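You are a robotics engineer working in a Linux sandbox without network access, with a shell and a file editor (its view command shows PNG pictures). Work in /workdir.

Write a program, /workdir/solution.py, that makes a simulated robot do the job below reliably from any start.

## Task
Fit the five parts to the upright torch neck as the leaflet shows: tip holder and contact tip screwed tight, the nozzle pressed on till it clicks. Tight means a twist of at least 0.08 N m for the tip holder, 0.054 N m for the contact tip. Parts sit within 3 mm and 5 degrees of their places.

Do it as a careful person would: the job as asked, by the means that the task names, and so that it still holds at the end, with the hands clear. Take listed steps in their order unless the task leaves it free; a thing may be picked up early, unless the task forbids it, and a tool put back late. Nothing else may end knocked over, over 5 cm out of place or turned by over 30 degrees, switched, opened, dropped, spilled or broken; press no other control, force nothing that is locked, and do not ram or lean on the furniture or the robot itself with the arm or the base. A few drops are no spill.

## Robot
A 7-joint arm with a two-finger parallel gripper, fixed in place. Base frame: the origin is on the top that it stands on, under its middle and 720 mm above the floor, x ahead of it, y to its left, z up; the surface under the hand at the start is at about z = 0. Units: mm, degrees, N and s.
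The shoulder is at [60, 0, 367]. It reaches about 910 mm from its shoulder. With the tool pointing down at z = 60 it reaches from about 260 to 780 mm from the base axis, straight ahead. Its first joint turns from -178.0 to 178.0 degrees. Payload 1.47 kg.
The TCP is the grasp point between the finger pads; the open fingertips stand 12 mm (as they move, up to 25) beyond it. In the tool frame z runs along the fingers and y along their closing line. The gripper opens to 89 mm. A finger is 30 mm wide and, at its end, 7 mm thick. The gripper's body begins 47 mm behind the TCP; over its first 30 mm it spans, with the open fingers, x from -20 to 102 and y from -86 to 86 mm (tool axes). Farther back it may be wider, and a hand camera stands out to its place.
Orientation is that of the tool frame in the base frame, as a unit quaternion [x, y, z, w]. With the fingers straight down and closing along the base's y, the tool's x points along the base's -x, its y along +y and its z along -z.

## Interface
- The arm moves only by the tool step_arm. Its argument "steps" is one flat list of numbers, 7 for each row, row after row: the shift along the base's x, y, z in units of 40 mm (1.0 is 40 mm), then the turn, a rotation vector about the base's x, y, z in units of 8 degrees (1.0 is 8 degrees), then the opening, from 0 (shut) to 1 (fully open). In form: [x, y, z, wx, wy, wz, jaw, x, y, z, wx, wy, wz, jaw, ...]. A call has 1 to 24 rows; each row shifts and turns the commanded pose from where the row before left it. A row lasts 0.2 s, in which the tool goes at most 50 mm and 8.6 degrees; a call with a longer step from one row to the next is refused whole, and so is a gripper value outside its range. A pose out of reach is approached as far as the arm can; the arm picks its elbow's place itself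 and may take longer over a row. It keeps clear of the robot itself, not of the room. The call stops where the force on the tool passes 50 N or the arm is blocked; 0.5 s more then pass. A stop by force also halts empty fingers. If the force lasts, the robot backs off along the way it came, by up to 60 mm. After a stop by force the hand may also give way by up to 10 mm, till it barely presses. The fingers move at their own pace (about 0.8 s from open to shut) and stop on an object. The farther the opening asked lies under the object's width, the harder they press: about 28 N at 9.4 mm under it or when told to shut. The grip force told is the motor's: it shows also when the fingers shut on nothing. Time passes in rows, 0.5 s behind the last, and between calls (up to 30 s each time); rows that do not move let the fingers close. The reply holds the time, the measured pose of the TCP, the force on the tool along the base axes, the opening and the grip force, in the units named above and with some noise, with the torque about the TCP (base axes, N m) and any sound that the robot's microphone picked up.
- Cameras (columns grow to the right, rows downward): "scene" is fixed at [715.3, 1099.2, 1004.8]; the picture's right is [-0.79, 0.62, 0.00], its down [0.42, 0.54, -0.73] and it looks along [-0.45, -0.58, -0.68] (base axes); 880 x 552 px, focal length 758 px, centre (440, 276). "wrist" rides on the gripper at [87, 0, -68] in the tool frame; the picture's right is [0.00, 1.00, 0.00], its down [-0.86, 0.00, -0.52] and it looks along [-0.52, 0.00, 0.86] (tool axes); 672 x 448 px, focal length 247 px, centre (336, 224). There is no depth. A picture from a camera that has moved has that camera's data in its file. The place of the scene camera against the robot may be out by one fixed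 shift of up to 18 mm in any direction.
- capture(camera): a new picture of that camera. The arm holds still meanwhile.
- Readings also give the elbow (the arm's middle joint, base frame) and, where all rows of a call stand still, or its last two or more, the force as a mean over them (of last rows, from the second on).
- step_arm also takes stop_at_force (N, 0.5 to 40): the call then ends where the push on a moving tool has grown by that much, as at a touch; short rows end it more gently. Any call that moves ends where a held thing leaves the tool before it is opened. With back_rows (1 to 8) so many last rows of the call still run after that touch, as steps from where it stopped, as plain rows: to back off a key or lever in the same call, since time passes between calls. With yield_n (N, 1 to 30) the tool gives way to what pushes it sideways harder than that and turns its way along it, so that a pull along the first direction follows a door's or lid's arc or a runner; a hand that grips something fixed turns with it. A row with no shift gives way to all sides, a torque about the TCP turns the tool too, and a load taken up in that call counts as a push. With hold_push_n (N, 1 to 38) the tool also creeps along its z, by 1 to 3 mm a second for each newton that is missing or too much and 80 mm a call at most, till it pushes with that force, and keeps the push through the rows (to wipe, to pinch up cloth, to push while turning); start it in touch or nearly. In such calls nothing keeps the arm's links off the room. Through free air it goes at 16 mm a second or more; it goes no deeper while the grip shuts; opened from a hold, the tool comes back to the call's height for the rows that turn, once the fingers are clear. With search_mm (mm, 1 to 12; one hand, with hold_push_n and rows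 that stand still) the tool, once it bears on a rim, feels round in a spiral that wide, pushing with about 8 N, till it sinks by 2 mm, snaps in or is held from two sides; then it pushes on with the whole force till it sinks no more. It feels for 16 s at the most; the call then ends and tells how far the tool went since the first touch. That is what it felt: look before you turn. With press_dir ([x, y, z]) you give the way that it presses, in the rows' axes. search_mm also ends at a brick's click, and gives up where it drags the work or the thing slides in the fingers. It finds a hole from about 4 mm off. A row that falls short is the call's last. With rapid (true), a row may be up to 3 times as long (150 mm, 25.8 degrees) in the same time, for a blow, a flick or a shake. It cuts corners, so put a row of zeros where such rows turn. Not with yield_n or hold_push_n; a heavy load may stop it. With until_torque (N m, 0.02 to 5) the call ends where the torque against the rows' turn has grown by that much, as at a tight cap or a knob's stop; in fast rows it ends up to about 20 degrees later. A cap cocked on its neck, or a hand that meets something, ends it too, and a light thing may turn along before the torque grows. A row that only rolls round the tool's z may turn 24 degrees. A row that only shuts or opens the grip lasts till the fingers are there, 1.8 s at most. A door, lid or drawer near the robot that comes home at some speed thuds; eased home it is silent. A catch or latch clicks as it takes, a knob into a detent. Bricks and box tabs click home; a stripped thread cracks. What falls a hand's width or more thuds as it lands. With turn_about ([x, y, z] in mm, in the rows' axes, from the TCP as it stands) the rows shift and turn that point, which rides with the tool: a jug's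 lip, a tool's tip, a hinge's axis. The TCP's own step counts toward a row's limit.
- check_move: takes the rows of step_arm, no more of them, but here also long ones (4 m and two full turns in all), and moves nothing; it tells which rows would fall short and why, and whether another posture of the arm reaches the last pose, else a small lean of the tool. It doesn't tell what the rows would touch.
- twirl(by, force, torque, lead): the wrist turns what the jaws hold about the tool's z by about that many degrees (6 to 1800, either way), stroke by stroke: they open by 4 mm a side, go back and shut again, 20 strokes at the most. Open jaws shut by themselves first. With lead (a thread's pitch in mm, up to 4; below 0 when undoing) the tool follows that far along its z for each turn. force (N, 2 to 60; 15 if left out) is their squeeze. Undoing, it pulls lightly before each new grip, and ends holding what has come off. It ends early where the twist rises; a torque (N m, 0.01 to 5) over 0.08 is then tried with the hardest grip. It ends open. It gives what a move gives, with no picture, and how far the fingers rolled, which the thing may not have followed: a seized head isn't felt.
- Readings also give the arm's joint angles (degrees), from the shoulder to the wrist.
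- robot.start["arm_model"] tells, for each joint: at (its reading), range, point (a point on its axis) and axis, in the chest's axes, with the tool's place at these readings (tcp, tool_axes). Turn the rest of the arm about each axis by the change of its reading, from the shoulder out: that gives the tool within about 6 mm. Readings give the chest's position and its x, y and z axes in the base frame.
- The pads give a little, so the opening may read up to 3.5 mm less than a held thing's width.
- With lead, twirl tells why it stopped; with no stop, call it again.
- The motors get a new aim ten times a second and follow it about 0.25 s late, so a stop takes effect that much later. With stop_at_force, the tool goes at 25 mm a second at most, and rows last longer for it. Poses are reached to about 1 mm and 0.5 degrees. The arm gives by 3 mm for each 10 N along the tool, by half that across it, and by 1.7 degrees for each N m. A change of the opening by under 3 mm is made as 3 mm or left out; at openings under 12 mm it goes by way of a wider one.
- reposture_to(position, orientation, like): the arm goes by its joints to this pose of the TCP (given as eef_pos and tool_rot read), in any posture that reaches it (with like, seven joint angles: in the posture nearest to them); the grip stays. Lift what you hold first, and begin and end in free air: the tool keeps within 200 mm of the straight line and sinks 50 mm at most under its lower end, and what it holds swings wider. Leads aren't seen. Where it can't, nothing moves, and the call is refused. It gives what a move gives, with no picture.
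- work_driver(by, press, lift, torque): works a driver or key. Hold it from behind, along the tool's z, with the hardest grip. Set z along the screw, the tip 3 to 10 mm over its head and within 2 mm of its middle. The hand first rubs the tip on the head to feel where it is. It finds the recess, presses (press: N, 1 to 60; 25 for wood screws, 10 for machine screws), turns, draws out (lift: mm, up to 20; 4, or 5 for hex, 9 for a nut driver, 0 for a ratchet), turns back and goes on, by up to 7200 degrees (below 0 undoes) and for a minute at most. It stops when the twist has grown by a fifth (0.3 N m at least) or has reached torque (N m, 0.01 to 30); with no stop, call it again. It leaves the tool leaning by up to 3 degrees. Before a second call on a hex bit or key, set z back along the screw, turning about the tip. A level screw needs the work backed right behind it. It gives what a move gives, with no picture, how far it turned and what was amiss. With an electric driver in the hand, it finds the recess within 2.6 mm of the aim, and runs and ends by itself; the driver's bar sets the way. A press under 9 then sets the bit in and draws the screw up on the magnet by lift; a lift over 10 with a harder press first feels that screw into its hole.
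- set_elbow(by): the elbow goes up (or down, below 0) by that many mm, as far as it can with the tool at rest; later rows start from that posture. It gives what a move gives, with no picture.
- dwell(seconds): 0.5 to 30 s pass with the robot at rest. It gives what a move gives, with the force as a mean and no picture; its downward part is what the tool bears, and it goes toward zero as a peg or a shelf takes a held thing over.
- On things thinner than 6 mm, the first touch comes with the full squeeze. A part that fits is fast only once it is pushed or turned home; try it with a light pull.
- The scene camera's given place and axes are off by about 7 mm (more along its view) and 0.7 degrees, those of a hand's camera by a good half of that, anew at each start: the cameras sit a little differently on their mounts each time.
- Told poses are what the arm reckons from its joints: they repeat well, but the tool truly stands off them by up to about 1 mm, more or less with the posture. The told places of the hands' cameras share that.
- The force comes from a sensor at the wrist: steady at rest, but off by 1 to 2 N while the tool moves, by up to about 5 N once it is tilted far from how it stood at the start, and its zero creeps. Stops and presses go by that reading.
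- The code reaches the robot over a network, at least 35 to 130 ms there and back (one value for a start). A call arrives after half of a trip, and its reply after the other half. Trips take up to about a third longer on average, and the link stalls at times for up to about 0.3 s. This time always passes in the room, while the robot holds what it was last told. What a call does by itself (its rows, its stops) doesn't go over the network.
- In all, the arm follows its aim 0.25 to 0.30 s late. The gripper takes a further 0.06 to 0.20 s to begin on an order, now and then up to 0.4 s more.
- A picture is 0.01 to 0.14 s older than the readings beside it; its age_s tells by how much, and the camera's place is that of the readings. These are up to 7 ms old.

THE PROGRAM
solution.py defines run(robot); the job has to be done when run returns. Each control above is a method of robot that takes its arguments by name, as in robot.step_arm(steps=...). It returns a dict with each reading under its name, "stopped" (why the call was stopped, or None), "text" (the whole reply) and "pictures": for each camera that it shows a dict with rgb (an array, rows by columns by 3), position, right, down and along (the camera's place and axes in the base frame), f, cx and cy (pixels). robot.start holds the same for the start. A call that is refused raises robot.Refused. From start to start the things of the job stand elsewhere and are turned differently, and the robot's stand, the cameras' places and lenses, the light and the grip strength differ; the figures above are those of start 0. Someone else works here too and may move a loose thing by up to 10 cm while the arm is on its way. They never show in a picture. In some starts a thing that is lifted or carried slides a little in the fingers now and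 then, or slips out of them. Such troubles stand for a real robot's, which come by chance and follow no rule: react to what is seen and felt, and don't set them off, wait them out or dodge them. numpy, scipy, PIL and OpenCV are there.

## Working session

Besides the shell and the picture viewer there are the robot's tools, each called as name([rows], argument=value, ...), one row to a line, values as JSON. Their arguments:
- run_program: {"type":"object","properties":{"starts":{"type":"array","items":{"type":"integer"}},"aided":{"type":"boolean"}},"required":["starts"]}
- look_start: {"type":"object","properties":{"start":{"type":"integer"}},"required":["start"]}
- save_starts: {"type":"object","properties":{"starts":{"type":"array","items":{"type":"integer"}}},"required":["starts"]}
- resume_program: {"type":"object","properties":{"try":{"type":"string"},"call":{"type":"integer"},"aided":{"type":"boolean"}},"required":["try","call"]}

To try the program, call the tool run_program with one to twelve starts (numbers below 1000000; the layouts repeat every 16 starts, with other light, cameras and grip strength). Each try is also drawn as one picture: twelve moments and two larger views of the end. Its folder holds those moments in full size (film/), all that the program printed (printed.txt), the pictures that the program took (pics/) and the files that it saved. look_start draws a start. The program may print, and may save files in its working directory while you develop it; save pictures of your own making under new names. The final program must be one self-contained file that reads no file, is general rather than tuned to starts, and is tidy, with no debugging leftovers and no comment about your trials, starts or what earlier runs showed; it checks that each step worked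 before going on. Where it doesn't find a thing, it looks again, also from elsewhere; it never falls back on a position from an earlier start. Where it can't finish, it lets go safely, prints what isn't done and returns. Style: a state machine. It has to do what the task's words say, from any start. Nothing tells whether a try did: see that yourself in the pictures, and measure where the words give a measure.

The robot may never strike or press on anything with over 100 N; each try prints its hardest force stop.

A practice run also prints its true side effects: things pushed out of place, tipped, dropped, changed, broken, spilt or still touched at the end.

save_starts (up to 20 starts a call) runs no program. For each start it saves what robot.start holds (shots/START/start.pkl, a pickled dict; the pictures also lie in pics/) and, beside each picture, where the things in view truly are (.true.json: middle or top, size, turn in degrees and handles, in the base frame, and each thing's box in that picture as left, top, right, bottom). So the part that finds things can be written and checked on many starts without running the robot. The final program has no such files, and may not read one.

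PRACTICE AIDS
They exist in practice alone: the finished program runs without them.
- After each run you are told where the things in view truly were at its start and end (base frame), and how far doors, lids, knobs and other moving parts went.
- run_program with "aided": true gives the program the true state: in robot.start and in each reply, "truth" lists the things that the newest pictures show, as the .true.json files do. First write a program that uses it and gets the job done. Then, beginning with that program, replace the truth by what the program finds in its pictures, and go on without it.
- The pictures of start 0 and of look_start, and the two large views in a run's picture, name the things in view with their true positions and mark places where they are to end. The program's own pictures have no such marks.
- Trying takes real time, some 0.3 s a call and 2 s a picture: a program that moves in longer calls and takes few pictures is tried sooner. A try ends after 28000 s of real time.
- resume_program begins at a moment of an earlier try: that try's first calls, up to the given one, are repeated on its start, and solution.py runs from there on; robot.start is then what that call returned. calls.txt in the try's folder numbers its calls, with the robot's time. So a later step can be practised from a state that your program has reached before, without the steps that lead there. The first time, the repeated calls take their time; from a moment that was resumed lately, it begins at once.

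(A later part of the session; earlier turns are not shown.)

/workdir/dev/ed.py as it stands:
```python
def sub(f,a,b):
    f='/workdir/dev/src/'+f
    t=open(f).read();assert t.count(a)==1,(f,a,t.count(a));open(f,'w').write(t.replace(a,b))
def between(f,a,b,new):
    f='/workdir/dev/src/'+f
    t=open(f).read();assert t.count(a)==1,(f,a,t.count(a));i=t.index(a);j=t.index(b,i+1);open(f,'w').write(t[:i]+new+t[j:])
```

```bash
cd /workdir; cat dev/src/4_arm.py
```

```text
# ---------------------------------------------------------------- moving the arm

class Arm:
    """The robot's controls, with the commanded pose kept track of."""
    FREE_STEP, CARRY_STEP = 35.0, 11.0      # mm per row
    WIDTH_PLAY = 1.5                        # by how much the grip's width may change while it holds a part

    def __init__(self, robot):
        self.robot = robot
        self.opening, self.clicks = FULL_OPENING, 0
        self.take(robot.start, adopt=True)

    def take(self, reply, adopt=False):
        self.reply = reply
        self.position = np.array(reply["eef_pos"], float)
        self.rotation = Rotation.from_quat(reply["tool_rot"]).as_matrix()
        self.joints = np.array(reply["joint angles"], float)
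        self.force, self.width = np.array(reply["ft_force"], float), reply["grip_width"]
        self.clicks += any(word in str(reply.get("heard")) for word in ("snap", "click"))
        if adopt or reply["stopped"]:
            self.aim, self.aim_rotation = self.position, self.rotation

    @property
    def gripping(self):
        return self.opening == 0 and self.width > 4

    @property
    def heading(self):
        return round(heading_of(-self.aim_rotation[:, 0]))

    def follow(self, positions, rotations, rest=0, **options):
        """Commands these poses, one a row; gives the reason where the move was stopped."""
        spins = Rotation.from_matrix(rotations @ np.r_[[self.aim_rotation], rotations[:-1]].transpose(0, 2, 1))
        rows = np.zeros((len(positions) + rest, 7))
        rows[:len(positions), :3] = np.diff(np.r_[[self.aim], positions], axis=0) / 40
        rows[:len(positions), 3:6] = spins.as_rotvec(degrees=True) / 8
        rows[:, 6] = self.opening / FULL_OPENING
        self.aim, self.aim_rotation = positions[-1], rotations[-1]
        for first in range(0, len(rows), 24):
            self.take(self.robot.step_arm(steps=rows[first:first + 24].ravel().tolist(), **options))
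            if self.reply["stopped"]:
                return self.reply["stopped"]
        return None

    def rows(self, position, rotation=None, step=None, rest=1, **options):
        """Commands a straight move; gives the reason where it was stopped."""
        rotation = self.aim_rotation if rotation is None else rotation
        step = step or (self.CARRY_STEP if self.gripping else self.FREE_STEP)
        shift, spin = position - self.aim, Rotation.from_matrix(rotation @ self.aim_rotation.T).as_rotvec(degrees=True)
        count = int(np.ceil(max(np.linalg.norm(shift) / step, np.linalg.norm(spin) / 6, 1)))
        shares = np.arange(1, count + 1)[:, None] / count
        return self.follow(self.aim + shares * shift, turn(shares * spin) @ self.aim_rotation, rest, **options)

    def check(self, stopped):
        if stopped and "left the tool" in stopped:
            raise Setback("it slipped out of the fingers")
        if stopped:
            raise Snag(f"a move was cut short ({stopped})")

    def line(self, position, rotation=None):
        self.check(self.rows(position, rotation))
        if np.linalg.norm(self.position - position) > 4:
            raise Snag("a move fell short")

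    def rise(self, by):
        self.line(self.aim + by * UP)

    def lower(self, height, step=1.0):
        """Goes down to this height; tells whether something was met. Only a touch that repeats counts."""
        while self.position[2] > height:
            start = self.position[2]
            stopped = self.rows(at_height(self.aim, height), step=step, rest=0, stop_at_force=3.0)
            if not stopped:
                break
            if "as much as was asked" not in stopped:
                self.check(stopped)
            if start - self.position[2] < 1.5:
                return True
        return False

    def jaws(self, opening):
        if opening != self.opening:
            self.opening = opening
            self.rows(self.aim, rest=2)

    def swing(self, joints):
        """Goes to this posture, in shorter legs where the robot finds no way at once; tells whether it got there."""
        position, rotation = (chain[0, 7] for chain in forward(joints[None]))
        try:
            reply = self.robot.reposture_to(position=position.tolist(), like=joints.tolist(),
                                            orientation=Rotation.from_matrix(rotation).as_quat().tolist())
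        except self.robot.Refused:
            halfway = (joints + self.joints) / 2
            return abs(joints - self.joints).max() > 25 and self.swing(halfway) and self.swing(joints)
        self.aim, self.aim_rotation = position, rotation
        self.take(reply)
        self.check(reply["stopped"])
        return True

    def glide(self, route):
        """Carries a part slowly through these postures, so that it is not flung across the bench if it slips out."""
        way, width = in_between([self.joints, *route], 0.5), self.width
        positions, rotations = (chain[:, 7] for chain in forward(way))
        spins = np.degrees(Rotation.from_matrix(rotations[1:] @ rotations[:-1].transpose(0, 2, 1)).magnitude())
        shifts, bends = np.linalg.norm(np.diff(positions, axis=0), axis=1), abs(np.diff(way, axis=0)).max(1)
        clock = np.cumsum(np.max([shifts / self.CARRY_STEP, spins / 5, bends / 5], 0))
        stops = 1 + np.searchsorted(clock, np.linspace(0, clock[-1], 2 + int(clock[-1]))[1:])
        for leg in np.array_split(stops, 1 + len(stops) // 12):
            self.check(self.follow(positions[leg], rotations[leg]))
            if abs(self.width - width) > self.WIDTH_PLAY:
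                raise Setback("it has shifted in the fingers")
            astray = abs(self.joints - way[leg[-1]]).max()
            if astray > 45 or astray > 20 and not self.swing(way[leg[-1]]):
                return False
        return True

    def feel_for_hole(self, width):
        """Feels round with the held part, in a spiral this wide, till it sinks in."""
        rows = [0, 0, 0, 0, 0, 0, self.opening / FULL_OPENING] * 3
        self.take(self.robot.step_arm(steps=rows, hold_push_n=7.0, search_mm=width), adopt=True)

    def push(self, place, limit, floor):
        """Pushes down over the place in small steps, till something clicks or the force or the floor is reached."""
        clicks = self.clicks
        for _ in range(30):
            if self.clicks > clicks or self.force[2] > limit or self.position[2] < floor:
                break
            sideways = (0.1 * self.force + 0.5 * (place - self.position)) * [1, 1, 0]
            if self.rows(self.aim + sideways - (2.0 if self.force[2] < 30 else 1.1) * UP, rest=2):
                break
        self.rows(self.position, step=6, rest=2)

    def twirl(self, **settings):
        """Runs a part down its thread; tells whether something stopped it."""
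        self.take(self.robot.twirl(**settings), adopt=True)
        self.opening = self.width
        if self.width < 4:
            raise Setback("it is not between the fingers")
        return bool(self.reply["stopped"])

    def twist_after(self, angle):
        """Turns the hand clockwise and reads the wrist's twist before it can ease off."""
        self.check(self.rows(self.aim, turn(-angle * UP) @ self.aim_rotation, rest=0))
        return self.reply["moment"][2]

    def tighten(self, goal):
        """Grips the part between the fingers and turns it on in small steps; gives the twist that it has taken."""
        self.twist_after(min(100 - self.joints[6], 0))
        idle = np.mean([self.twist_after(0) for _ in range(4)])
        self.jaws(0.0)
        twists = []
        while sum(twists[-3:]) < 3 * goal and len(twists) < 15:
            twists.append(self.twist_after(3) - idle)
        return np.mean(twists[-3:])


class Reach(NamedTuple):
    """A pose of the hand that is fit to be taken, and the posture in which to arrive over it."""
    position: np.ndarray
    rotation: np.ndarray
    opening: float
    approach: float
    joints: np.ndarray


class Planner:
    """Picks poses and paths that the arm reaches without touching anything."""

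    def __init__(self, arm, room):
        self.arm, self.room = arm, room
        self.load = np.empty((0, 3))
        self.last_posture = arm.joints
        self.shunned, self.barred = [], []      # postures that gave trouble, and reaches that are not to be repeated

    def hand_gaps(self, positions, rotations, opening, off_bench=False):
        points, extra = hand_points(round(opening))
        points, extra = np.r_[points, self.load], np.r_[extra, np.zeros(len(self.load))]
        world = positions[:, None] + points @ rotations.transpose(0, 2, 1)
        over_bench = world[..., 2] if off_bench else np.where(extra > 0, world[..., 2], np.inf)
        return (np.minimum(self.room.distance(world), over_bench) - extra).min(1)

    def arm_gaps(self, joints):
        middles, radii = arm_balls(joints)
        return (np.minimum(self.room.distance(middles), middles[..., 2]) - radii).min(1)

    def postures(self, positions, rotations, approach, onward):
        """For each pose, the best joint angles at `approach` over it, and their cost (inf where none will do)."""
        seeds = seed_postures(positions, rotations)
        positions, rotations = np.repeat(positions, 5, 0), np.repeat(rotations, 5, 0)
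        high, high_reached = inverse(positions + approach * UP, rotations, seeds)
        low, low_reached = inverse(positions + onward, rotations, high)
        gaps = np.minimum(self.arm_gaps(low), self.arm_gaps(high))
        costs = (np.maximum(awkwardness(low), awkwardness(high)) + 0.1 * abs(high - low)[:, [2, 4]].sum(1)
                 + 0.2 * np.maximum(30 - gaps, 0) + 0.005 * abs(high - self.arm.joints).sum(1))
        if len(self.load):
            costs += 0.2 * np.maximum(abs(high[:, 4] - self.arm.joints[4]) - 100, 0)
        for joints in self.shunned:
            costs += 12 * (abs(high - joints).max(1) < 12)
        costs = np.where(low_reached & high_reached & (gaps > 8), costs, np.inf).reshape(-1, 5)
        return high.reshape(-1, 5, 7)[np.arange(len(costs)), costs.argmin(1)], costs.min(1)

    def choose(self, options, opening, approach, need, limit=np.inf, onward=()):
        """The best of the (cost, position, rotation) options that leaves the hand `need` mm of room, or None.

        The room is needed over the position too, and at the `onward` shifts from it.
        """
        options, best, lowest = sorted(options, key=lambda option: option[0]), None, limit
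        for first in range(0, len(options), 60):
            costs, positions, rotations = map(np.array, zip(*options[first:first + 60]))
            if costs[0] > lowest - 2:
                break
            gaps = np.full(len(costs), np.inf)
            for shift in (0, approach * UP, *onward):
                if gaps.max() >= need:
                    gaps = np.minimum(gaps, self.hand_gaps(positions + shift, rotations, opening))
            free = gaps >= need
            for reach in self.barred:
                free &= ((np.linalg.norm(positions - reach.position, axis=1) > 5)
                         | (abs((rotations * reach.rotation).sum(1)).min(1) < np.cos(np.radians(10))))
            if free.any():
                positions, rotations = positions[free], rotations[free]
                joints, effort = self.postures(positions, rotations, approach, onward[-1] if len(onward) else 0)
                costs = costs[free] + effort + np.maximum(need + 8 - gaps[free], 0)
                k = costs.argmin()
                if costs[k] < lowest:
                    best, lowest = Reach(positions[k], rotations[k], opening, approach, joints[k]), costs[k]
        return best

    def lifted(self, joints):
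        """The posture itself, then others like it with the hand ever higher: straight up, else off the range's rim."""
        position, rotation = (chain[0, 7] for chain in forward(joints[None]))
        outward = (position - SHOULDER) * [1, 1, 0]
        inset = unit(outward) * np.clip(np.linalg.norm(outward), 400, 600) - outward
        postures = [joints]
        for up in (40, 90, 160, 250):
            positions = position + up * UP + np.outer((0, 0.4, 1), inset)
            lifted, reached = inverse(positions, np.array([rotation] * 3), [joints] * 3)
            postures += list(lifted[reached][:1])
        return postures

    def routes(self, goal):
        """Ways to this posture as (cost, postures): by the joints, with the hand lifted at either end."""
        exits, entries = self.lifted(self.arm.joints), self.lifted(goal)
        return [(i + j, [exits[i]] * (i > 0) + [entries[j]] * (j > 0) + [goal])
                for i, j in np.ndindex(len(exits), len(entries))]

    def low_routes(self, goal):
        """Likewise for a held part: ways that keep it low, so that it does not fall far if it slips out."""
        seeds, shares = np.linspace(self.arm.joints, goal, 41), np.linspace(0, 1, 41)[:, None]
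        positions, rotations = (chain[:, 7] for chain in forward(seeds))
        straight = positions[0] + shares * (positions[-1] - positions[0])
        hump = np.minimum(2 - abs(4 * shares - 2), 1) * UP
        routes = [(8 + 3 * cost, route) for cost, route in self.routes(goal)]
        for arch in (0, 20, 45, 75, 110):
            way, reached = inverse(straight + arch * hump, rotations, seeds)
            if reached.all() and abs(np.diff(way, axis=0)).max() < 12:
                routes.append((arch / 8, list(way[1:])))
        return routes

    def tightness(self, route):
        """By how much the route lacks the room it should have (inf where it comes too near a thing)."""
        path = in_between([self.arm.joints, *route], 2.0)
        places, frames = forward(path)
        gone = np.r_[0, np.cumsum(np.linalg.norm(np.diff(places[:, 7], axis=0), axis=1))]
        lack = 0.0
        for gaps in (self.arm_gaps(path), self.hand_gaps(places[:, 7], frames[:, 7], self.arm.width, off_bench=True)):
            wanted = np.minimum(gaps[0] + 0.15 * gone, gaps[-1] + 0.15 * (gone[-1] - gone)) - 4
            if (gaps < np.minimum(wanted, min(12, gaps[0] - 4, gaps[-1] - 4))).any():
                return np.inf
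            lack += max((np.minimum(wanted, 35) - gaps).max(), 0)
        return lack

    def travel(self, reach):
        """Brings the hand over the reach; where the robot refuses a way, a higher one is tried."""
        arm, loaded = self.arm, len(self.load) > 0
        self.last_posture, tried = reach.joints, -1
        for _ in range(4):
            best, lowest = None, np.inf
            routes = self.low_routes(reach.joints) if loaded else self.routes(reach.joints)
            for cost, route in sorted(routes, key=lambda way: way[0]):
                if tried < cost < lowest:
                    total = cost + self.tightness(route)
                    if total < lowest:
                        best, lowest = (cost, route), total
            if best is None:
                break
            if arm.glide(best[1]) if loaded else all(map(arm.swing, best[1])):
                return arm.line(reach.position + reach.approach * UP, reach.rotation)
            tried = best[0] + 1
        raise Snag("there is no free way for the arm")


# ---------------------------------------------------------------- ways to take and set down a part

ROLL_OVER_TILTS = (-18, 72)
LEANS = (0, -15, 15, -30, 30)
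FINGER_LIFTS = np.array([1, 4, PLATE_TOP + 1.6, BOLT_TOP + 1])      # heights to try for the fingertips


def lowest_finger_point(rotation, opening):
    """The lowest corner of the fingertips from the TCP, whether they are open this far or shut."""
    corners = np.array(list(itertools.product((-15, 15), (-opening / 2 - 7.5, opening / 2 + 7.5), [25.1]))) @ rotation.T
    return corners[:, 2].min()


def in_hand(pose, position, rotation):
    """The pose in tool axes once the shutting fingers have centred the part."""
    axis = pose.axis @ rotation
    kept = [0, 1, 0] if abs(axis[1]) > 0.7 else [1, 0, 1]
    return Pose((pose.centre - position) @ rotation * [1, 0, 1], unit(axis * kept))


def in_room(held, position, rotation):
    return Pose(position + rotation @ held.centre, rotation @ held.axis)


def top_grasps(part, pose):
    position = pose.centre + (part.hold - part.length / 2) * UP
    toward = heading_of(SHOULDER - position)
    return [(abs(offset) / 40, position, tool(round(toward) + offset)) for offset in range(-165, 166, 15)]


def roll_over_grasps(part, pose):
    """Grasps from which a quarter turn of the hand sets the part on its lower end, or lays a standing one down."""
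    tilt = ROLL_OVER_TILTS[0]
    if not pose.lying:
        headings, heels = range(0, 360, 15), [part.radius]
    else:
        headings = [heading_of(-pose.axis) + flip for flip in ((0, 180) if part.two_way else (0,))]
        heels = [part.length / 2 - extra for extra in ((12, 6, 18) if part is NOZZLE else (0,))]
    height = 1.0 if pose.lying else max(1.5, part.length - 50)
    options = []
    for heading, (rank, heel) in itertools.product(headings, enumerate(heels)):
        rotation = tool(heading, tilt)
        setback = 2 * PAD_HALF_WIDTH * np.cos(np.radians(tilt)) + 1.2
        corner = at_height(pose.centre + (heel - setback) * level(heading), height)
        options.append((rank, corner - rotation @ [PAD_HALF_WIDTH, 0, fingertip(2 * part.radius)], rotation))
    return options


def any_grasps(part, pose, opening, floor):
    """All the grasps over this floor that hold the part well enough to move it, upright and central ones first."""
    if pose.lying:
        headings, rolls = heading_of(pose.axis) + np.array([0, 180]), (0, -12, 12)
    else:
        headings, rolls = range(0, 360, 15), (0,)
    spine = pose.centre + (np.linspace(*part.grip, 15)[:, None] - part.length / 2) * pose.axis
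    span = (part.grip[1] - part.grip[0]) / 15
    lifts = floor + (FINGER_LIFTS if pose.lying else np.array([2, PLATE_TOP + 2.6]) + max(0, part.length - 55))
    options = []
    for heading, tilt, roll in itertools.product(headings, LEANS + (45, 60), rolls):
        rotation = tool(heading, tilt, roll)
        upward = np.cross(level(heading), rotation[:, 1])
        for along, lift in itertools.product(range(-24, 25, 6), lifts):
            position = spine[7] + along * level(heading)
            position = position + upward * (lift - lowest_finger_point(rotation, opening) - position[2]) / upward[2]
            x, _, z = ((spine - position) @ rotation).T
            depth = np.clip(np.min([PAD_HALF_WIDTH - abs(x), 24.5 - z, z + 12], 0), 0, 4)
            if depth.sum() * span >= 18:
                hold = min(depth.sum() * span, 70)
                options.append((abs(tilt) / 8 + abs(roll) + abs(along) / 12 + (70 - hold) / 5, position, rotation))
    return options


def end_grasps(part, pose, floor):
    """Grasps by the two ends, for a part that lies up against something."""
    ends = pose.centre + np.outer((-0.5, 0.5), part.length * pose.axis)
    corners = np.array([[x, 0, fingertip(part.length)] for x in (-PAD_HALF_WIDTH, PAD_HALF_WIDTH)])
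    options = []
    for flip, skew, tilt in itertools.product((-90, 90), (0, -6, 6, -12, 12), LEANS + (-7, 7, -45, 45)):
        heading = heading_of(pose.axis) + flip + skew
        rotation = tool(heading, tilt)
        for aside, lift in itertools.product(np.arange(-15, 16, 1.5), FINGER_LIFTS[:3]):
            position = at_height(pose.centre + aside * level(heading), floor + lift - (corners @ rotation[2]).min())
            position -= (position[2] - pose.centre[2]) * np.tan(np.radians(tilt)) * level(heading)
            x, _, z = ((ends - position) @ rotation).T
            depth = min(PAD_HALF_WIDTH - abs(x).max(), fingertip(part.length) - z.max())
            if depth > 0.7:
                cost = abs(tilt) / 8 + abs(skew) / 3 + abs(aside) / 4 + lift / 2 + 2 * max(3.5 - depth, 0)
                options.append((cost, position, rotation))
    return options


def low_pinches(part, pose, heading):
    """Grasps with the hand laid low toward this heading, which catch the part however it lies, and their opening."""
    way = level(heading)
    opening = min(np.ptp(np.concatenate(part.solids(pose)) @ np.cross(UP, way)) + 12, FULL_OPENING)
    slack = (pose.axis @ way) ** 4 * part.length / 3
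    options = []
    for tilt, short in itertools.product((62, 54, 45), np.linspace(-3, 1 + slack, 4)):
        rotation, corner = tool(heading + 180, tilt), at_height(pose.centre - short * way, 2)
        options.append((short / 2, corner - rotation @ [-PAD_HALF_WIDTH, 0, fingertip(18)], rotation))
    return options, opening


def pushes(part, pose, way, floor):
    """Places for the shut fingers just behind the part, from which they can push it this way."""
    body, sideways = np.concatenate(part.solids(pose, 12)), np.cross(UP, way)
    fingers = box_points((-PAD_HALF_WIDTH, PAD_HALF_WIDTH, -7.5, 7.5, fingertip(0) - 20, fingertip(0)), 2.5)
    top, rear = body[:, 2].max(), ((body - pose.centre) @ way).min()
    options, leans = [], LEANS + (-45, 45)
    for quarter, tilt, roll, lift in itertools.product(range(4), leans, leans, (1.5, PLATE_TOP + 2, BOLT_TOP + 2)):
        rotation = tool(heading_of(way) + 90 * quarter, tilt, roll)
        points = fingers @ rotation.T
        height = floor + lift - points[:, 2].min()
        face = points[height + points[:, 2] < top - 3] @ sideways
        overhang = max(-rotation[:, 2] @ way, 0)
        if len(face) and overhang < 0.55:
            start = pose.centre + (rear - 3 - (points[height + points[:, 2] < top + 1] @ way).max()) * way
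            cost = (abs(tilt) + abs(roll)) / 8 + lift / 4 + max(12 - np.ptp(face), 0) / 2 + 8 * overhang
            options += [(cost + 8 * abs(share - 0.5),
                         at_height(start - (face.min() + share * np.ptp(face)) * sideways, height), rotation)
                        for share in ((0.5, 0.2, 0.8) if np.ptp(face) > 12 else (0.5,))]
    return options
```

```bash
cd /workdir; sed -n 1,310p dev/src/5_job.py
```

```text
# ---------------------------------------------------------------- the job

class Job:
    """The state machine: each state does one step, checks it and returns the next state."""
    LOOK_OPENING = 60.0
    SETBACKS_PER_PART = 16
    MOVES_PER_PART = 20
    SEARCHES_IN_A_ROW = 6
    SPIRAL_WIDTHS = (3.0, 5.0, 7.0)             # for each attempt to feel a part onto the torch
    PRESS_FORCES = (10, 33, 33, 44, 44, 44)     # the most for each push on the nozzle

    def __init__(self, robot):
        self.robot = robot
        self.arm, self.room = Arm(robot), Room()
        self.planner = Planner(self.arm, self.room)
        self.mount, self.offset = np.zeros(6), np.zeros(3)
        self.calibrated = self.at_torch = False
        self.to_fit = list(PARTS)
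        self.setbacks = self.moves = self.searches = self.misses = 0
        self.pose = self.held = self.held_width = None
        self.leads = []

    @property
    def part(self):
        return self.to_fit[0]

    def run(self):
        """Steps through the states. A refused move, or a picture that defeats the fitting, is a setback too."""
        state = self.find_torch
        while state:
            try:
                state = state()
            except (Setback, self.robot.Refused, ValueError, cv2.error) as setback:
                if state in (self.give_up, self.finish):
                    print(f"The hand could not be taken clear: {setback}")
                    return
                print(f"{self.part.name}: {setback}")
                self.setbacks += 1
                if isinstance(setback, Snag):
                    self.planner.shunned.append(self.planner.last_posture)
                state = self.recover if self.setbacks <= self.SETBACKS_PER_PART else self.give_up

    # ------------------------------------------------------------ looking

    def look(self):
        """A wrist picture in which the hand is masked."""
        view = View(self.robot.capture(camera="wrist")["pictures"]["wrist"])
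        view.correct(self.mount, self.offset)
        view.hide([self.arm.position + box_points(box, 100) @ self.arm.rotation.T
                   for box in finger_boxes(self.arm.width) + [PALM]])
        return view

    def look_at_bench(self):
        view = self.look()
        view.hide(self.room.screens(self.part))
        self.room.carve(view)
        return view

    def tour(self, centre, height, back, twist=0):
        """Takes the camera to four sides of a place in turn."""
        self.arm.jaws(self.LOOK_OPENING)
        toward = heading_of(SHOULDER - centre)
        for offset in np.array([-135, -45, 45, 135]) * (1 if self.arm.joints[6] > 0 else -1) + twist:
            heading = toward + offset
            options = [(up / 20, at_height(centre, height + up) - back * level(heading), tool(heading))
                       for up in (0, 50, 100)]
            reach = self.planner.choose(options, self.LOOK_OPENING, approach=0, need=22)
            if reach:
                self.planner.travel(reach)
                yield self.look()

    def viewpoint(self, pose, earlier):
        """A reach from which the camera has a close, free view of the pose, unlike that in the earlier views."""
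        options = []
        for heading, height, ahead in itertools.product(range(0, 360, 20), (0, 40, 90, 160), (0, 45, 90, -40)):
            position = at_height(pose.centre, max(80, 2 * pose.centre[2] + 45) + height) + ahead * level(heading)
            options.append((height / 10 + abs(ahead) / 15, position, tool(heading)))
        if reach_of(pose.centre) > UPRIGHT_REACH:
            for skew, tilt, back in itertools.product(range(-60, 61, 15), (25, 40, 55), (80, 120, 170)):
                rotation = tool(round(heading_of(SHOULDER - pose.centre)) + skew, tilt)
                options.append((tilt / 8 + back / 10 - 4, pose.centre - back * rotation[:, 2], rotation))
        cameras = np.array([position + rotation @ CAMERA_PLACE for _, position, rotation in options])
        sight = self.room.distance(np.linspace(cameras, pose.centre + 0.35 * (cameras - pose.centre), 8)).min(0)
        extras = np.maximum(25 - sight, 0)
        for view in earlier:
            apart = np.degrees(np.arccos(unit(cameras - pose.centre) @ unit(view.place - pose.centre)))
            extras += np.maximum(38 - apart, 0) * (1.0 if view is earlier[-1] else 0.3)
        options = [(cost + extra, *rest) for (cost, *rest), extra in zip(options, extras)]
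        return self.planner.choose(options, self.LOOK_OPENING, approach=0, need=15)

    # ------------------------------------------------------------ states: getting to know the place

    def find_torch(self):
        for way in (None, 0, 55, -55):
            if way is not None:
                position = at_height(SHOULDER + 450 * level(way), 380)
                reach = self.planner.choose([(0, position, tool(way + 180))], FULL_OPENING, approach=0, need=20)
                if reach is None:
                    continue
                self.planner.travel(reach)
            for camera in ("scene", "wrist"):
                score, place = spot_neck(View(self.robot.capture(camera=camera)["pictures"][camera]))
                if score > 0.5:
                    self.room.neck = place
                    return self.measure_room
        raise Setback("the torch neck is not to be seen")

    def measure_room(self):
        room, twist = self.room, (0, 20, -20)[self.setbacks % 3]
        high = list(self.tour(room.neck, 335, 60, twist))
        places = [place for score, place in map(spot_neck, high) if score > 0.4]
        if len(places) < 2:
            raise Setback("the torch neck is not where it seemed to be")
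        room.neck = np.median(places, 0)
        self.place_furniture(high, [])
        low, offsets = [], []
        for view in self.tour(room.neck, 165, 0, twist):
            low.append(view)
            offsets.append(view.told_place - self.arm.position - self.arm.rotation @ CAMERA_PLACE)
        if len(low) < 4:
            raise Setback("the torch neck cannot be seen from all sides")
        self.offset = np.mean(offsets, 0) * [1, 1, 0]
        self.mount = calibrate(high + low, room.neck, self.offset)
        _, neck = match(low, NECK, [NECK.standing(room.neck, NECK.home)], 10)
        neck, misfit = refine(low, NECK, neck, [[3, 0, 0, 0, 0, 0], [0, 3, 0, 0, 0, 0], [0, 0, 1, 0, 0, 0]])
        if misfit > 0.7:
            raise Setback("the torch neck's outline does not fit")
        room.neck = at_height(neck.centre, 0)
        self.place_furniture(high, low)
        self.calibrated = True
        return self.search

    def place_furniture(self, high, low):
        leaflet = fit_leaflet(high, self.room.neck)
        if leaflet is None:
            raise Setback("the leaflet is not to be seen")
        self.room.furnish(fit_plate(high + low, self.room.neck), leaflet)

    def search(self):
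        """Maps the bench afresh and lists where the part may be; each failure widens the search."""
        room = self.room
        if self.searches == self.SEARCHES_IN_A_ROW:
            return self.give_up
        room.filled = None
        views = list(self.tour(room.neck, 250, 50, twist=(0, 25, -25)[self.searches % 3]))
        if self.searches > 1:
            way = heading_of(room.neck - SHOULDER) + (90, -90, 0, 180)[(self.searches - 2) % 4]
            views += self.tour(room.neck + 170 * level(way), 300, 0)
        leaflet = fit_leaflet(views, room.neck)
        if leaflet is not None and np.linalg.norm((leaflet - room.leaflet)[:2]) < 120:
            room.furnish(room.plate, leaflet)
        room.forget_loose_things()
        for view in views:
            view.hide(room.screens(self.part))
            view.hide_expanses(room.leaflet_solid())
            room.carve(view)
        self.searches += 1
        self.leads = [pose for score, pose in room.candidates(self.part, views)[:self.searches] if score > 0.35]
        return self.inspect

    def inspect(self):
        """Looks closely at the next lead from two sides, or more if need be, to learn just how the part lies."""
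        if not self.leads:
            print(f"{self.part.name}: not found")
            return self.retake if self.moves and self.searches in (2, 4) else self.search
        pose, views = self.leads.pop(0), []
        self.arm.jaws(self.LOOK_OPENING)
        while len(views) < 4:
            reach = self.viewpoint(pose, views)
            if reach is None:
                break
            self.planner.travel(reach)
            views.append(self.look_at_bench())
            score, pose, sureness = self.room.identify(views[-3:], self.part, pose.centre, 25)
            if score < 0.45:
                break
            if len(views) > 1 and score > 0.65 - 0.03 * len(views) and (sureness >= 1 or len(views) == 4):
                self.pose, self.leads, self.searches = pose, [], 0
                self.room.leave_out(self.part, pose)
                return self.take
        return self.inspect

    # ------------------------------------------------------------ states: getting the part upright in the hand

    def take(self):
        """Takes the part to fit it if it stands, else to stand it up, else to move it to where there is room."""
        part, pose, planner = self.part, self.pose, self.planner
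        self.moves += 1
        if self.moves > self.MOVES_PER_PART:
            return self.give_up
        covered = box_distance(at_height(pose.centre, PLATFORM[4]), PLATFORM) < 50
        last_resort = self.draw_out if covered or reach_of(pose.centre) > UPRIGHT_REACH else self.shove
        if self.misses >= 2:
            return last_resort
        width, floor = 2 * part.radius, self.room.perch_height(part, pose)
        if self.room.on_bench(part, pose):
            grasps = top_grasps(part, pose) if pose.upright else roll_over_grasps(part, pose)
            approach = 70 if part is NOZZLE and not pose.lying else 45
            for play in (18, 12):
                reach = planner.choose(grasps, width + play, approach, need=3, limit=25)
                if reach:
                    self.grasp(reach, width)
                    return self.carry_to_torch if pose.upright else self.roll_over
        for play, need in ((16, 4), (12, 2.5), (7, 1.5), (7, 0)):
            ways = [(any_grasps(part, pose, width + play, floor), width)]
            if pose.lying:
                ways.append((end_grasps(part, pose, floor), part.length))
            for grasps, span in ways:
                reach = planner.choose(grasps, span + play, approach=50, need=need, limit=np.inf if need < 2 else 20)
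                if reach:
                    self.grasp(reach, span, slack=part.taper)
                    return self.move_aside
        return last_resort

    def draw_out(self):
        """Reaches low for a part that is far out or at the rim of the robot's platform, and draws it into the open."""
        arm, part, pose, planner = self.arm, self.part, self.pose, self.planner
        self.misses = 0
        self.room.mark(pose.centre, 50, False)      # in the platform's shadow, bare bench cannot be told by its colour
        for heading in self.room.ways_in(pose.centre):
            stroke, (options, opening) = 85 * level(heading), low_pinches(part, pose, heading)
            options = [(cost, position - stroke, rotation) for cost, position, rotation in options]
            reach = planner.choose(options, opening, 40, need=1.5, onward=np.linspace(stroke / 4, stroke, 4))
            if reach:
                break
        else:
            return self.shove
        planner.barred.append(reach)
        arm.jaws(opening)
        planner.travel(reach)
        if arm.lower(reach.position[2] + 8, step=2.5) or arm.lower(reach.position[2], step=0.8):
            if arm.position[2] > reach.position[2] + 2.5:
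                raise Snag("the fingers met something on the way down")
            arm.rise(2)
        outside = arm.aim
        if arm.rows(outside + stroke, step=3, stop_at_force=6.0):
            arm.rows(outside + stroke, step=3, stop_at_force=6.0)
        arm.jaws(0.0)
        if arm.rows(outside + UP, step=5):
            arm.rows(outside + UP, step=5)
        arm.jaws(min(opening + 10, FULL_OPENING))
        arm.rise(reach.approach)
        self.leads = [Pose(pose.centre - stroke, pose.axis)]
        return self.inspect

    def shove(self):
        """Pushes a part that cannot be taken where it lies out into the open, with the shut fingers."""
        arm, part, pose, planner = self.arm, self.part, self.pose, self.planner
        self.misses = 0
        long, short = (self.room.ways_out(part, pose, length) for length in (48, 22))
        for stroke, limit in [(stroke, 25) for stroke in long] + [(stroke, np.inf) for stroke in long + short]:
            options = pushes(part, pose, unit(stroke), self.room.perch_height(part, pose))
            reach = planner.choose(options, 0, 50, need=1.5, limit=limit, onward=np.linspace(stroke / 3, stroke, 3))
            if reach:
                break
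        else:
            planner.barred = []
            raise Setback("there is no way to get at it")
        planner.barred.append(reach)
        arm.jaws(0.0)
        planner.travel(reach)
        if arm.lower(reach.position[2] + 12, step=2.5) or arm.lower(reach.position[2], step=0.8):
            if arm.position[2] > reach.position[2] + 1.5:
                raise Snag("the fingers met something on the way down")
            arm.rise(1)
        arm.rows(arm.aim + stroke, step=2.5, stop_at_force=6.0)
        arm.line(arm.position - 2 * unit(stroke))
        arm.rise(reach.approach)
        self.leads = [Pose(pose.centre + stroke, pose.axis)]
        return self.inspect

    def grasp(self, reach, span, slack=0.0):
        """Takes a last look from over the part, goes down to it, shuts the fingers and lifts it."""
        arm, part, room = self.arm, self.part, self.room
        self.planner.travel(reach)
        arm.jaws(reach.opening)
        views, was = [self.look_at_bench()], self.pose
        turns = (0, -4, 4, -8, 8) if was.lying else (0,)
        score, pose = match(views, part, [Pose(was.centre, turn(angle * UP) @ was.axis) for angle in turns], 14)
        if score < 0.4:
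            raise Setback("it is no longer where it was")
        pose, _ = room.fit(views, part, pose)
        swivel = turn((heading_of(pose.axis) - heading_of(was.axis)) * was.lying * UP)
        position = at_height(pose.centre + swivel @ (reach.position - was.centre), reach.position[2])
        rotation = swivel @ reach.rotation
        before, after = self.planner.hand_gaps(np.array([reach.position, position]),
                                               np.array([reach.rotation, rotation]), reach.opening)
        if after < min(0.5, before - 1.5):
            raise Setback("it has shifted toward something else")

        self.misses += 1
        self.planner.barred.append(reach)
        arm.line(position + reach.approach * UP, rotation)
        blocked = arm.lower(position[2] + 7, step=2.5) or arm.lower(position[2] - 2 * pose.lying, step=0.8)
        if blocked and arm.position[2] > position[2] + 2.5:
            raise Snag("the fingers met something on the way down")
        if blocked:
            arm.rise(0.5 + fingertip(span) - fingertip(reach.opening))
        if not self.shut_on(span, slack):
            raise Snag(f"the fingers shut to {arm.width} mm, which is not its width")
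        self.misses, self.planner.barred = 0, []
        self.hold(pose)
        arm.rise(reach.approach)
        self.check_grip()

    def shut_on(self, span, slack=0.0):
        self.arm.jaws(0.0)
        return -3.5 - slack < self.arm.width - span < max(2, 0.06 * span)

    def hold(self, pose):
```

```bash
cd /workdir; sed -n 310,600p dev/src/5_job.py; cat dev/src/9_debug.py
```

```text
    def hold(self, pose):
        self.held, self.held_width = in_hand(pose, self.arm.position, self.arm.rotation), self.arm.width
        self.planner.load = self.held_points()

    def held_points(self):
        return np.concatenate(self.part.solids(self.held, 8))

    def empty_hand(self):
        self.held, self.planner.load = None, np.empty((0, 3))

    def check_grip(self):
        if not self.arm.gripping:
            raise Setback("it slipped out of the fingers")
        if abs(self.arm.width - self.held_width) > Arm.WIDTH_PLAY:
            raise Setback("it has shifted in the fingers")

    def free_places(self):
        """Places on the bench with room round them, and a cost for each."""
        room = self.room
        inland = cv2.distanceTransform(room.bench_area().view(np.uint8), cv2.DIST_L2, 5)[::14, ::14] * room.CELL
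        places = room.cells[::14, ::14][inland > 70]
        gaps, headroom = room.distance(places + 3 * UP), room.distance(places + 160 * UP)
        out = reach_of(places)
        costs = (np.linalg.norm((places - self.arm.position)[:, :2], axis=1) / 60 + np.maximum(75 - gaps, 0) / 5
                 + np.maximum(130 - headroom, 0) / 10 + np.maximum(220 - inland[inland > 70], 0) / 15
                 + np.maximum(abs(out - 490) - 70, 0) / 15)
        fit = (gaps > 30) & (out > 330) & (out < 680)
        return list(zip(costs[fit], places[fit]))

    def resting_position(self, place, rotation):
        """Where the TCP is when the held part, its middle over the place, touches the bench."""
        return at_height(place - rotation @ self.held.centre, -(self.held_points() @ rotation[2]).min())

    def roll_over(self):
        options = []
        for cost, place in self.free_places():
            toward = round(heading_of(SHOULDER - place))
            for offset in (-45, 45, -60, 60, -30, 30):
                rotation = tool(toward + offset, ROLL_OVER_TILTS[1])
                options.append((cost, self.resting_position(place, rotation), rotation))
        return self.set_down(options)

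    def move_aside(self):
        """Sets the part down flat or on end, much as it was taken, but turned so that it is easy to roll over."""
        axis = self.arm.aim_rotation @ self.held.axis
        square = unit(axis * ([1, 1, 0] if abs(axis[2]) < 0.7 else UP))
        options, levelled = [], turn(np.degrees(np.cross(axis, square))) @ self.arm.aim_rotation
        for cost, place in self.free_places():
            for angle in range(0, 360, 30):
                rotation = turn(angle * UP) @ levelled
                facing = (rotation @ self.held.axis) @ unit((place - SHOULDER) * [1, 1, 0])
                options.append((cost + 4 * (1 - facing), self.resting_position(place, rotation), rotation))
        return self.set_down(options)

    def set_down(self, options):
        """Takes the part to the best of these places and lowers it till it bears, however it sits in the fingers."""
        arm = self.arm
        approach = 45 + (self.held_points() @ arm.rotation[2]).min() - (self.planner.load @ arm.rotation[2]).min()
        reach = self.planner.choose(options, min(arm.width + 16, FULL_OPENING), approach, need=6)
        if reach is None:
            raise Setback("there is no place to set it down")
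        self.planner.travel(reach)
        self.check_grip()
        if not (arm.lower(reach.position[2] + 8, step=2.5) or arm.lower(reach.position[2] - 25, step=0.6)):
            raise Setback("it did not meet the bench")
        self.leads = [in_room(self.held, reach.position, arm.rotation)]
        self.let_go(max(reach.opening, min(2 * self.part.radius + 16, arm.width + 24)))
        arm.rise(45 + self.part.length / 2)
        return self.inspect

    def let_go(self, opening):
        self.arm.jaws(opening)
        self.empty_hand()

    # ------------------------------------------------------------ states: fitting the part

    def over_torch(self, rotation, height):
        """The TCP's position that puts the held part's lower end on the torch's axis at this height."""
        return at_height(self.room.neck, height) - rotation @ self.lower_end()

    def lower_end(self):
        return self.held.centre - self.part.length / 2 * self.held.axis

    def end_height(self):
        return (self.arm.position + self.arm.rotation @ self.lower_end())[2]

    def go_over_torch(self, position_for):
        toward = round(heading_of(SHOULDER - self.room.neck))
        rotations = [(abs(offset) / 30, tool(toward + offset)) for offset in range(-90, 91, 30)]
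        options = [(cost, position_for(rotation), rotation) for cost, rotation in rotations]
        reach = self.planner.choose(options, 2 * self.part.radius, approach=15, need=3)
        if reach is None:
            raise Setback("the hand cannot get over the torch")
        self.planner.travel(reach)
        if self.arm.lower(reach.position[2], step=3):
            raise Setback("the torch was met higher up than it should be")

    def look_at_hold(self, slides):
        """Sees how far the part has slid in the fingers; tells whether it could be made out."""
        pose = measure_slide(self.look(), self.part, in_room(self.held, self.arm.position, self.arm.rotation), slides)
        if pose:
            self.hold(pose)
        return pose is not None

    def carry_to_torch(self):
        self.at_torch = True
        self.go_over_torch(lambda rotation: self.over_torch(rotation, self.room.torch_top + 14))
        return self.slip_on

    def slip_on(self):
        """Lowers the part onto the torch, feeling for the way in where it meets a rim."""
        arm, part = self.arm, self.part
        rotation, clear = tool(arm.heading), self.room.torch_top + 14
        for width in self.SPIRAL_WIDTHS:
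            arm.line(at_height(arm.aim, self.over_torch(rotation, clear)[2]))
            self.check_grip()
            self.look_at_hold(range(-6, 7, 2))
            arm.line(self.over_torch(rotation, clear - 2), rotation)
            arm.lower(self.over_torch(rotation, part.rim + 3)[2], step=2.5)
            goal = part.entered if part is NOZZLE else part.seat + min(5, 0.4 * (part.rim - part.seat))
            last_height = np.inf
            while True:
                arm.lower(self.over_torch(rotation, part.seat - 7)[2], step=0.8)
                self.check_grip()
                height = self.end_height()
                if height < goal:
                    return self.fasten
                if height > last_height - 1.5:
                    break
                arm.feel_for_hole(width)
                goal, last_height = part.entered if part.pitch else goal, height
        raise Setback("it does not go onto the torch")

    def fasten(self):
        return self.screw if self.part.pitch else self.press if self.part is NOZZLE else self.release

    def back_off(self):
        """Opens the fingers and lifts them clear of the part on the torch."""
        top = max(self.room.torch_top, self.part.seat + self.part.length)
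        self.let_go(2 * self.part.radius + 16)
        self.arm.line(at_height(self.arm.aim, top + fingertip(0) + 14))
        self.arm.line(at_height(self.room.neck, top + fingertip(0) + 14))

    def seen_in_place(self):
        """Whether the part, which only has to rest on the torch, is seen there from above."""
        part = self.part
        self.arm.jaws(self.LOOK_OPENING)
        view, pose = self.look(), part.standing(self.room.neck, part.home)
        side = np.concatenate([part.circle(pose, height, part.radius) for height in np.linspace(*part.grip, 7)[1:-1]])
        facing = unit((side - pose.centre) * [1, 1, 0]) @ unit((view.place - pose.centre) * [1, 1, 0]) > 0.6
        return view.share("white" if part is RING else part.colour, side[facing]) > 0.6

    def release(self):
        self.back_off()
        if not self.seen_in_place():
            raise Setback("it is not to be seen in its place")
        return self.next_part

    def screw(self):
        """Starts the thread, centres the hand on the torch, and turns on until the part is tight."""
        arm, part = self.arm, self.part
        self.empty_hand()
        goal, enough, twist = 1.55 * part.twist, 1.25 * part.twist, 0.0
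        arm.twirl(by=150, force=20, torque=goal, lead=part.pitch)
        arm.line(at_height(self.room.neck, part.seat + part.hold - 0.5), tool(arm.heading))
        for _ in range(4):
            if arm.twirl(by=1440, force=20, torque=goal, lead=part.pitch):
                twist = arm.tighten(goal)
            if twist >= enough:
                break
        self.back_off()
        if twist < enough:
            raise Setback(f"it did not come tight ({twist:.3f} N m)")
        print(f"{part.name}: tightened with {twist:.3f} N m")
        return self.check_height

    def press(self):
        """Pushes the nozzle on till it clicks, with the palm on its top; grips at right angles set it straight."""
        arm, part, neck = self.arm, self.part, self.room.neck
        self.empty_hand()
        home = part.home + part.length - PALM_DEPTH
        headings = (arm.heading + 90 * np.sign(arm.joints[6] + 0.01), arm.heading)
        arm.line(at_height(neck, arm.aim[2]), tool(arm.heading))
        arm.lower(arm.aim[2] - 25, step=0.8)
        earlier_clicks = arm.clicks
        for heading, limit in zip(itertools.cycle(headings), self.PRESS_FORCES[:3 if earlier_clicks else None]):
            was_home = arm.clicks > earlier_clicks
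            arm.jaws(2 * part.radius + 10)
            arm.line(at_height(neck, arm.aim[2] + 2), tool(heading))
            arm.lower(home - 3, step=1.2)
            if not self.shut_on(2 * part.radius) or arm.position[2] > home + part.entered - part.home:
                raise Setback("it is not on the torch")
            arm.push(neck, 8 if was_home else limit, home - 4)
            if was_home:
                break
        self.back_off()
        print(f"{part.name}: pressed on, " + ("and it has clicked" if arm.clicks else "but no click was heard"))
        return self.check_height

    def check_height(self):
        """Feels for the top of the fastened part with the shut fingers."""
        arm, top = self.arm, self.part.home + self.part.length
        arm.jaws(0.0)
        arm.lower(top + fingertip(0) - 6, step=0.8)
        proud = arm.position[2] - fingertip(0) - top
        arm.rise(15)
        if not -4 < proud < 2.3:
            raise Setback(f"it sits {proud:.1f} mm off its place")
        return self.next_part

    def next_part(self):
        part = self.to_fit.pop(0)
        print(f"{part.name}: fitted")
        self.room.torch_top = max(self.room.torch_top, part.home + part.length)
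        self.setbacks = self.moves = self.searches = self.arm.clicks = 0
        self.at_torch = False
        return self.search if self.to_fit else self.finish

    # ------------------------------------------------------------ states: trouble and the end

    def recover(self):
        """Gets the hand into free air, then puts down what it holds or goes after the part again."""
        arm, part = self.arm, self.part
        arm.rows(arm.position, rest=2)
        near_torch = self.calibrated and np.linalg.norm((arm.position - self.room.neck)[:2]) < 40
        try_torch, self.at_torch = near_torch and self.at_torch, False
        if arm.gripping and (self.held is None or try_torch and part is NOZZLE and self.end_height() < part.entered):
            arm.jaws(min(arm.width + 12, FULL_OPENING))
        if not self.calibrated:
            return self.find_torch
        sag = 0.0
        if arm.gripping:
            sag = 0.75 * part.length if abs(arm.width - self.held_width) > Arm.WIDTH_PLAY else 10.0
            self.planner.load = np.r_[self.held_points(), self.held_points() - sag * arm.rotation[2]]
            self.held_width = arm.width
        else:
            self.empty_hand()
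        clear = at_height(arm.aim, max(arm.aim[2], (part.clear if near_torch else 90) + sag))
        if arm.rows(clear, rest=3):
            arm.rows(clear, rest=3)
        if not arm.gripping:
            self.empty_hand()
        return self.move_aside if self.held else self.retake if try_torch else self.search

    def retake(self):
        """Feels whether the part is on the torch after all, and if so goes on from there."""
        arm, part = self.arm, self.part
        self.go_over_torch(lambda _: at_height(self.room.neck, part.clear))
        if part.seat == part.home and self.seen_in_place():
            return self.next_part
        arm.jaws(2 * part.radius + 24)
        lowest = part.home + part.length - PALM_DEPTH - 2 if part is NOZZLE else part.seat + part.hold
        if arm.lower(lowest, step=2.0) != (part is NOZZLE) or not self.shut_on(2 * part.radius):
            self.back_off()
            return self.search
        self.at_torch = True
        if part is NOZZLE:
            self.hold(part.standing(self.room.neck, arm.position[2] + PALM_DEPTH - part.length))
        else:
            self.hold(part.standing(self.room.neck, part.seat))
            if not self.look_at_hold(np.arange(part.home - 2, part.rim + 6, 2) - part.seat):
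                self.hold(part.standing(self.room.neck, part.rim))
        seated = self.end_height() < (part.entered if part is NOZZLE else part.seat + 1.2)
        return self.fasten if seated else self.slip_on

    def give_up(self):
        """Tells what is left, and sets down what is held, clear of the torch."""
        arm = self.arm
        print("Not done: " + ", ".join(part.name for part in self.to_fit))
        if arm.gripping:
            if np.linalg.norm((arm.position - self.room.neck)[:2]) < 110:
                arm.rows(at_height(arm.aim, max(arm.aim[2], self.part.clear)))
                arm.rows(at_height(self.room.neck - 130 * self.room.wall[0], arm.aim[2]))
            with contextlib.suppress(Setback):
                arm.lower(10, step=2.5)
            self.let_go(min(arm.width + 16, FULL_OPENING))
        return self.finish

    def finish(self):
        self.arm.rows(at_height(self.arm.aim, max(self.arm.aim[2], 300)))
        if not self.to_fit:
            print("All five parts are fitted.")


def run(robot):
    Job(robot).run()


# ======== development hooks ========
import pickle, time, sys, traceback
np.set_printoptions(precision=2, suppress=True, linewidth=220)
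_LOG = []; _TXT = []; _OWN = []
import builtins
def print(*a):
    line = ' '.join(str(x) for x in a); _TXT.append(line)
    if not line.startswith(('  ', '==')) and not line.endswith((': fitted','N m')): builtins.print(line[:1500])
_STD = ('t','eef_pos','tool_rot','ft_force','moment','grip_width','grip_force','joint angles','elbow','chest position','chest axes',"joints allow a turn about the tool's z of",'mean force')
class _Rec:
    def __init__(s, robot):
        s._r = robot; s.Refused = robot.Refused; s.start = robot.start; s.n = 0; s.truth = {}; s.npic = 0
        s._t(robot.start); _LOG.append(('start', {}, dict(robot.start, pictures=None)))
    def _t(s, r):
        t = r.get('truth')
        if isinstance(t, dict): t = t.get('things', [])
        for x in t or []:
            if isinstance(x, dict) and 'name' in x: s.truth[x['name']] = x
    def __getattr__(s, name):
        def f(**k):
            s.n += 1
            try: r = getattr(s._r, name)(**k)
            except s.Refused as e:
                _LOG.append((name, k, e if False else ('refused', str(e)))); print(f'   [{s.n}] REFUSED', name, e, np.round(k.get('like', 0))); raise
            s._t(r); rr = dict(r)
            if rr.get('pictures'):
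                rr['pictures'] = {c: dict(p, rgb=None) for c, p in rr['pictures'].items()}
            _LOG.append((name, k, rr))
            if name == 'capture':
                s.npic += 1; print(f'   [{s.n}] picture {s.npic}')
            else:
                extra = [x[:70] for x in r['text'].split('\n') if x.split(':')[0] not in _STD and 'force on the tool changed by as much' not in x]
                opt = {a: b for a, b in k.items() if a not in ('steps', 'position', 'orientation', 'like', 'stop_at_force')}
                print(f"   [{s.n}] {name[:4]}{'G' if 'stop_at_force' in k else ''} t{r['t']} {r['eef_pos']} F{r['ft_force']} M{r['moment'][2]} w{r['grip_width']} q{np.round(r['joint angles']).astype(int).tolist()}".replace(', ', ','),
                      ('like' + str(np.round(k['like']).astype(int).tolist()).replace(' ', '')) if 'like' in k else '', opt or '', 'TOUCH' if 'as much as was asked' in (r['stopped'] or '') else '', extra or '')
            return r
        return f
def _fmt(x):
    if isinstance(x, Pose): return f'P({x.centre} az{heading_of(x.axis):.1f} el{np.degrees(np.arcsin(np.clip(x.axis[2],-1,1))):.1f})'
    if isinstance(x, Reach): return f'Reach({x.position} z{x.rotation[:,2]} o{x.opening:.0f} q{np.round(x.joints)})'
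    if isinstance(x, (tuple, list)): return '(' + ' '.join(_fmt(y) for y in x) + ')'
    if isinstance(x, (float, np.floating)): return f'{x:.2f}'
    return str(x)
def _trace(owner, name, pre=False):
    fn = owner[name] if isinstance(owner, dict) else getattr(owner, name)
    def g(*a, **k):
        if pre:
            j = a[0]; tr = j.robot.truth.get(j.to_fit[0].name) if j.to_fit else None
            print('==', name, j.to_fit[0].name if j.to_fit else '', 'held', _fmt(j.held), 'truth', tr and (tr['centre'], tr['tilt']))
        t = time.process_time(); r = fn(*a, **k)
        if not pre: print('  ', name, _fmt(r), f'{time.process_time()-t:.1f}s')
        return r
    if isinstance(owner, dict): owner[name] = g
    else: setattr(owner, name, g)
for _n in ('calibrate', 'refine', 'fit_plate', 'fit_leaflet', 'band_contrast', 'measure_slide', 'match_raised'): _trace(globals(), _n)
for _n in ('candidates', 'identify'): _trace(Room, _n)
_trace(Planner, 'choose'); _trace(View, 'share') if False else None
for _n in [n for n in ('find_torch','measure_room','search','inspect','take','draw_out','shove','roll_over','move_aside','carry_to_torch','slip_on','release','screw','press','next_part','retake','recover','give_up','finish','check_height') if hasattr(Job, n)]: _trace(Job, _n, True)
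def run(robot):
    rec = _Rec(robot); job = Job(rec)
    try: job.run()
    except Exception: print('CRASH', traceback.format_exc())
    finally:
        if getattr(robot, 'replay', False) is not True: pickle.dump(_LOG, open('log.pkl', 'wb'))
    print('  END', job.room.neck, job.mount, job.offset, 'cpu', round(time.process_time()), 'left', [p.name for p in job.to_fit])

    open('debug.txt', 'w').write('\n'.join(_TXT) + '\n')
```

```bash
cd /workdir/dev; python - <<'E'
from ed import *
sub('5_job.py', "score > 0.65 - 0.03 * len(views)", "score > 0.85 - 0.08 * len(views)")
E
cd /workdir; sh dev/build.sh; awk 'length>120' dev/src/[1-5]*.py; ls runs | tail -8
```

```text
1984 solution.py
057_start20136
057_start20153
057_start20170
057_start20187
058_start14
058_start3
058_start8
059_start8
```

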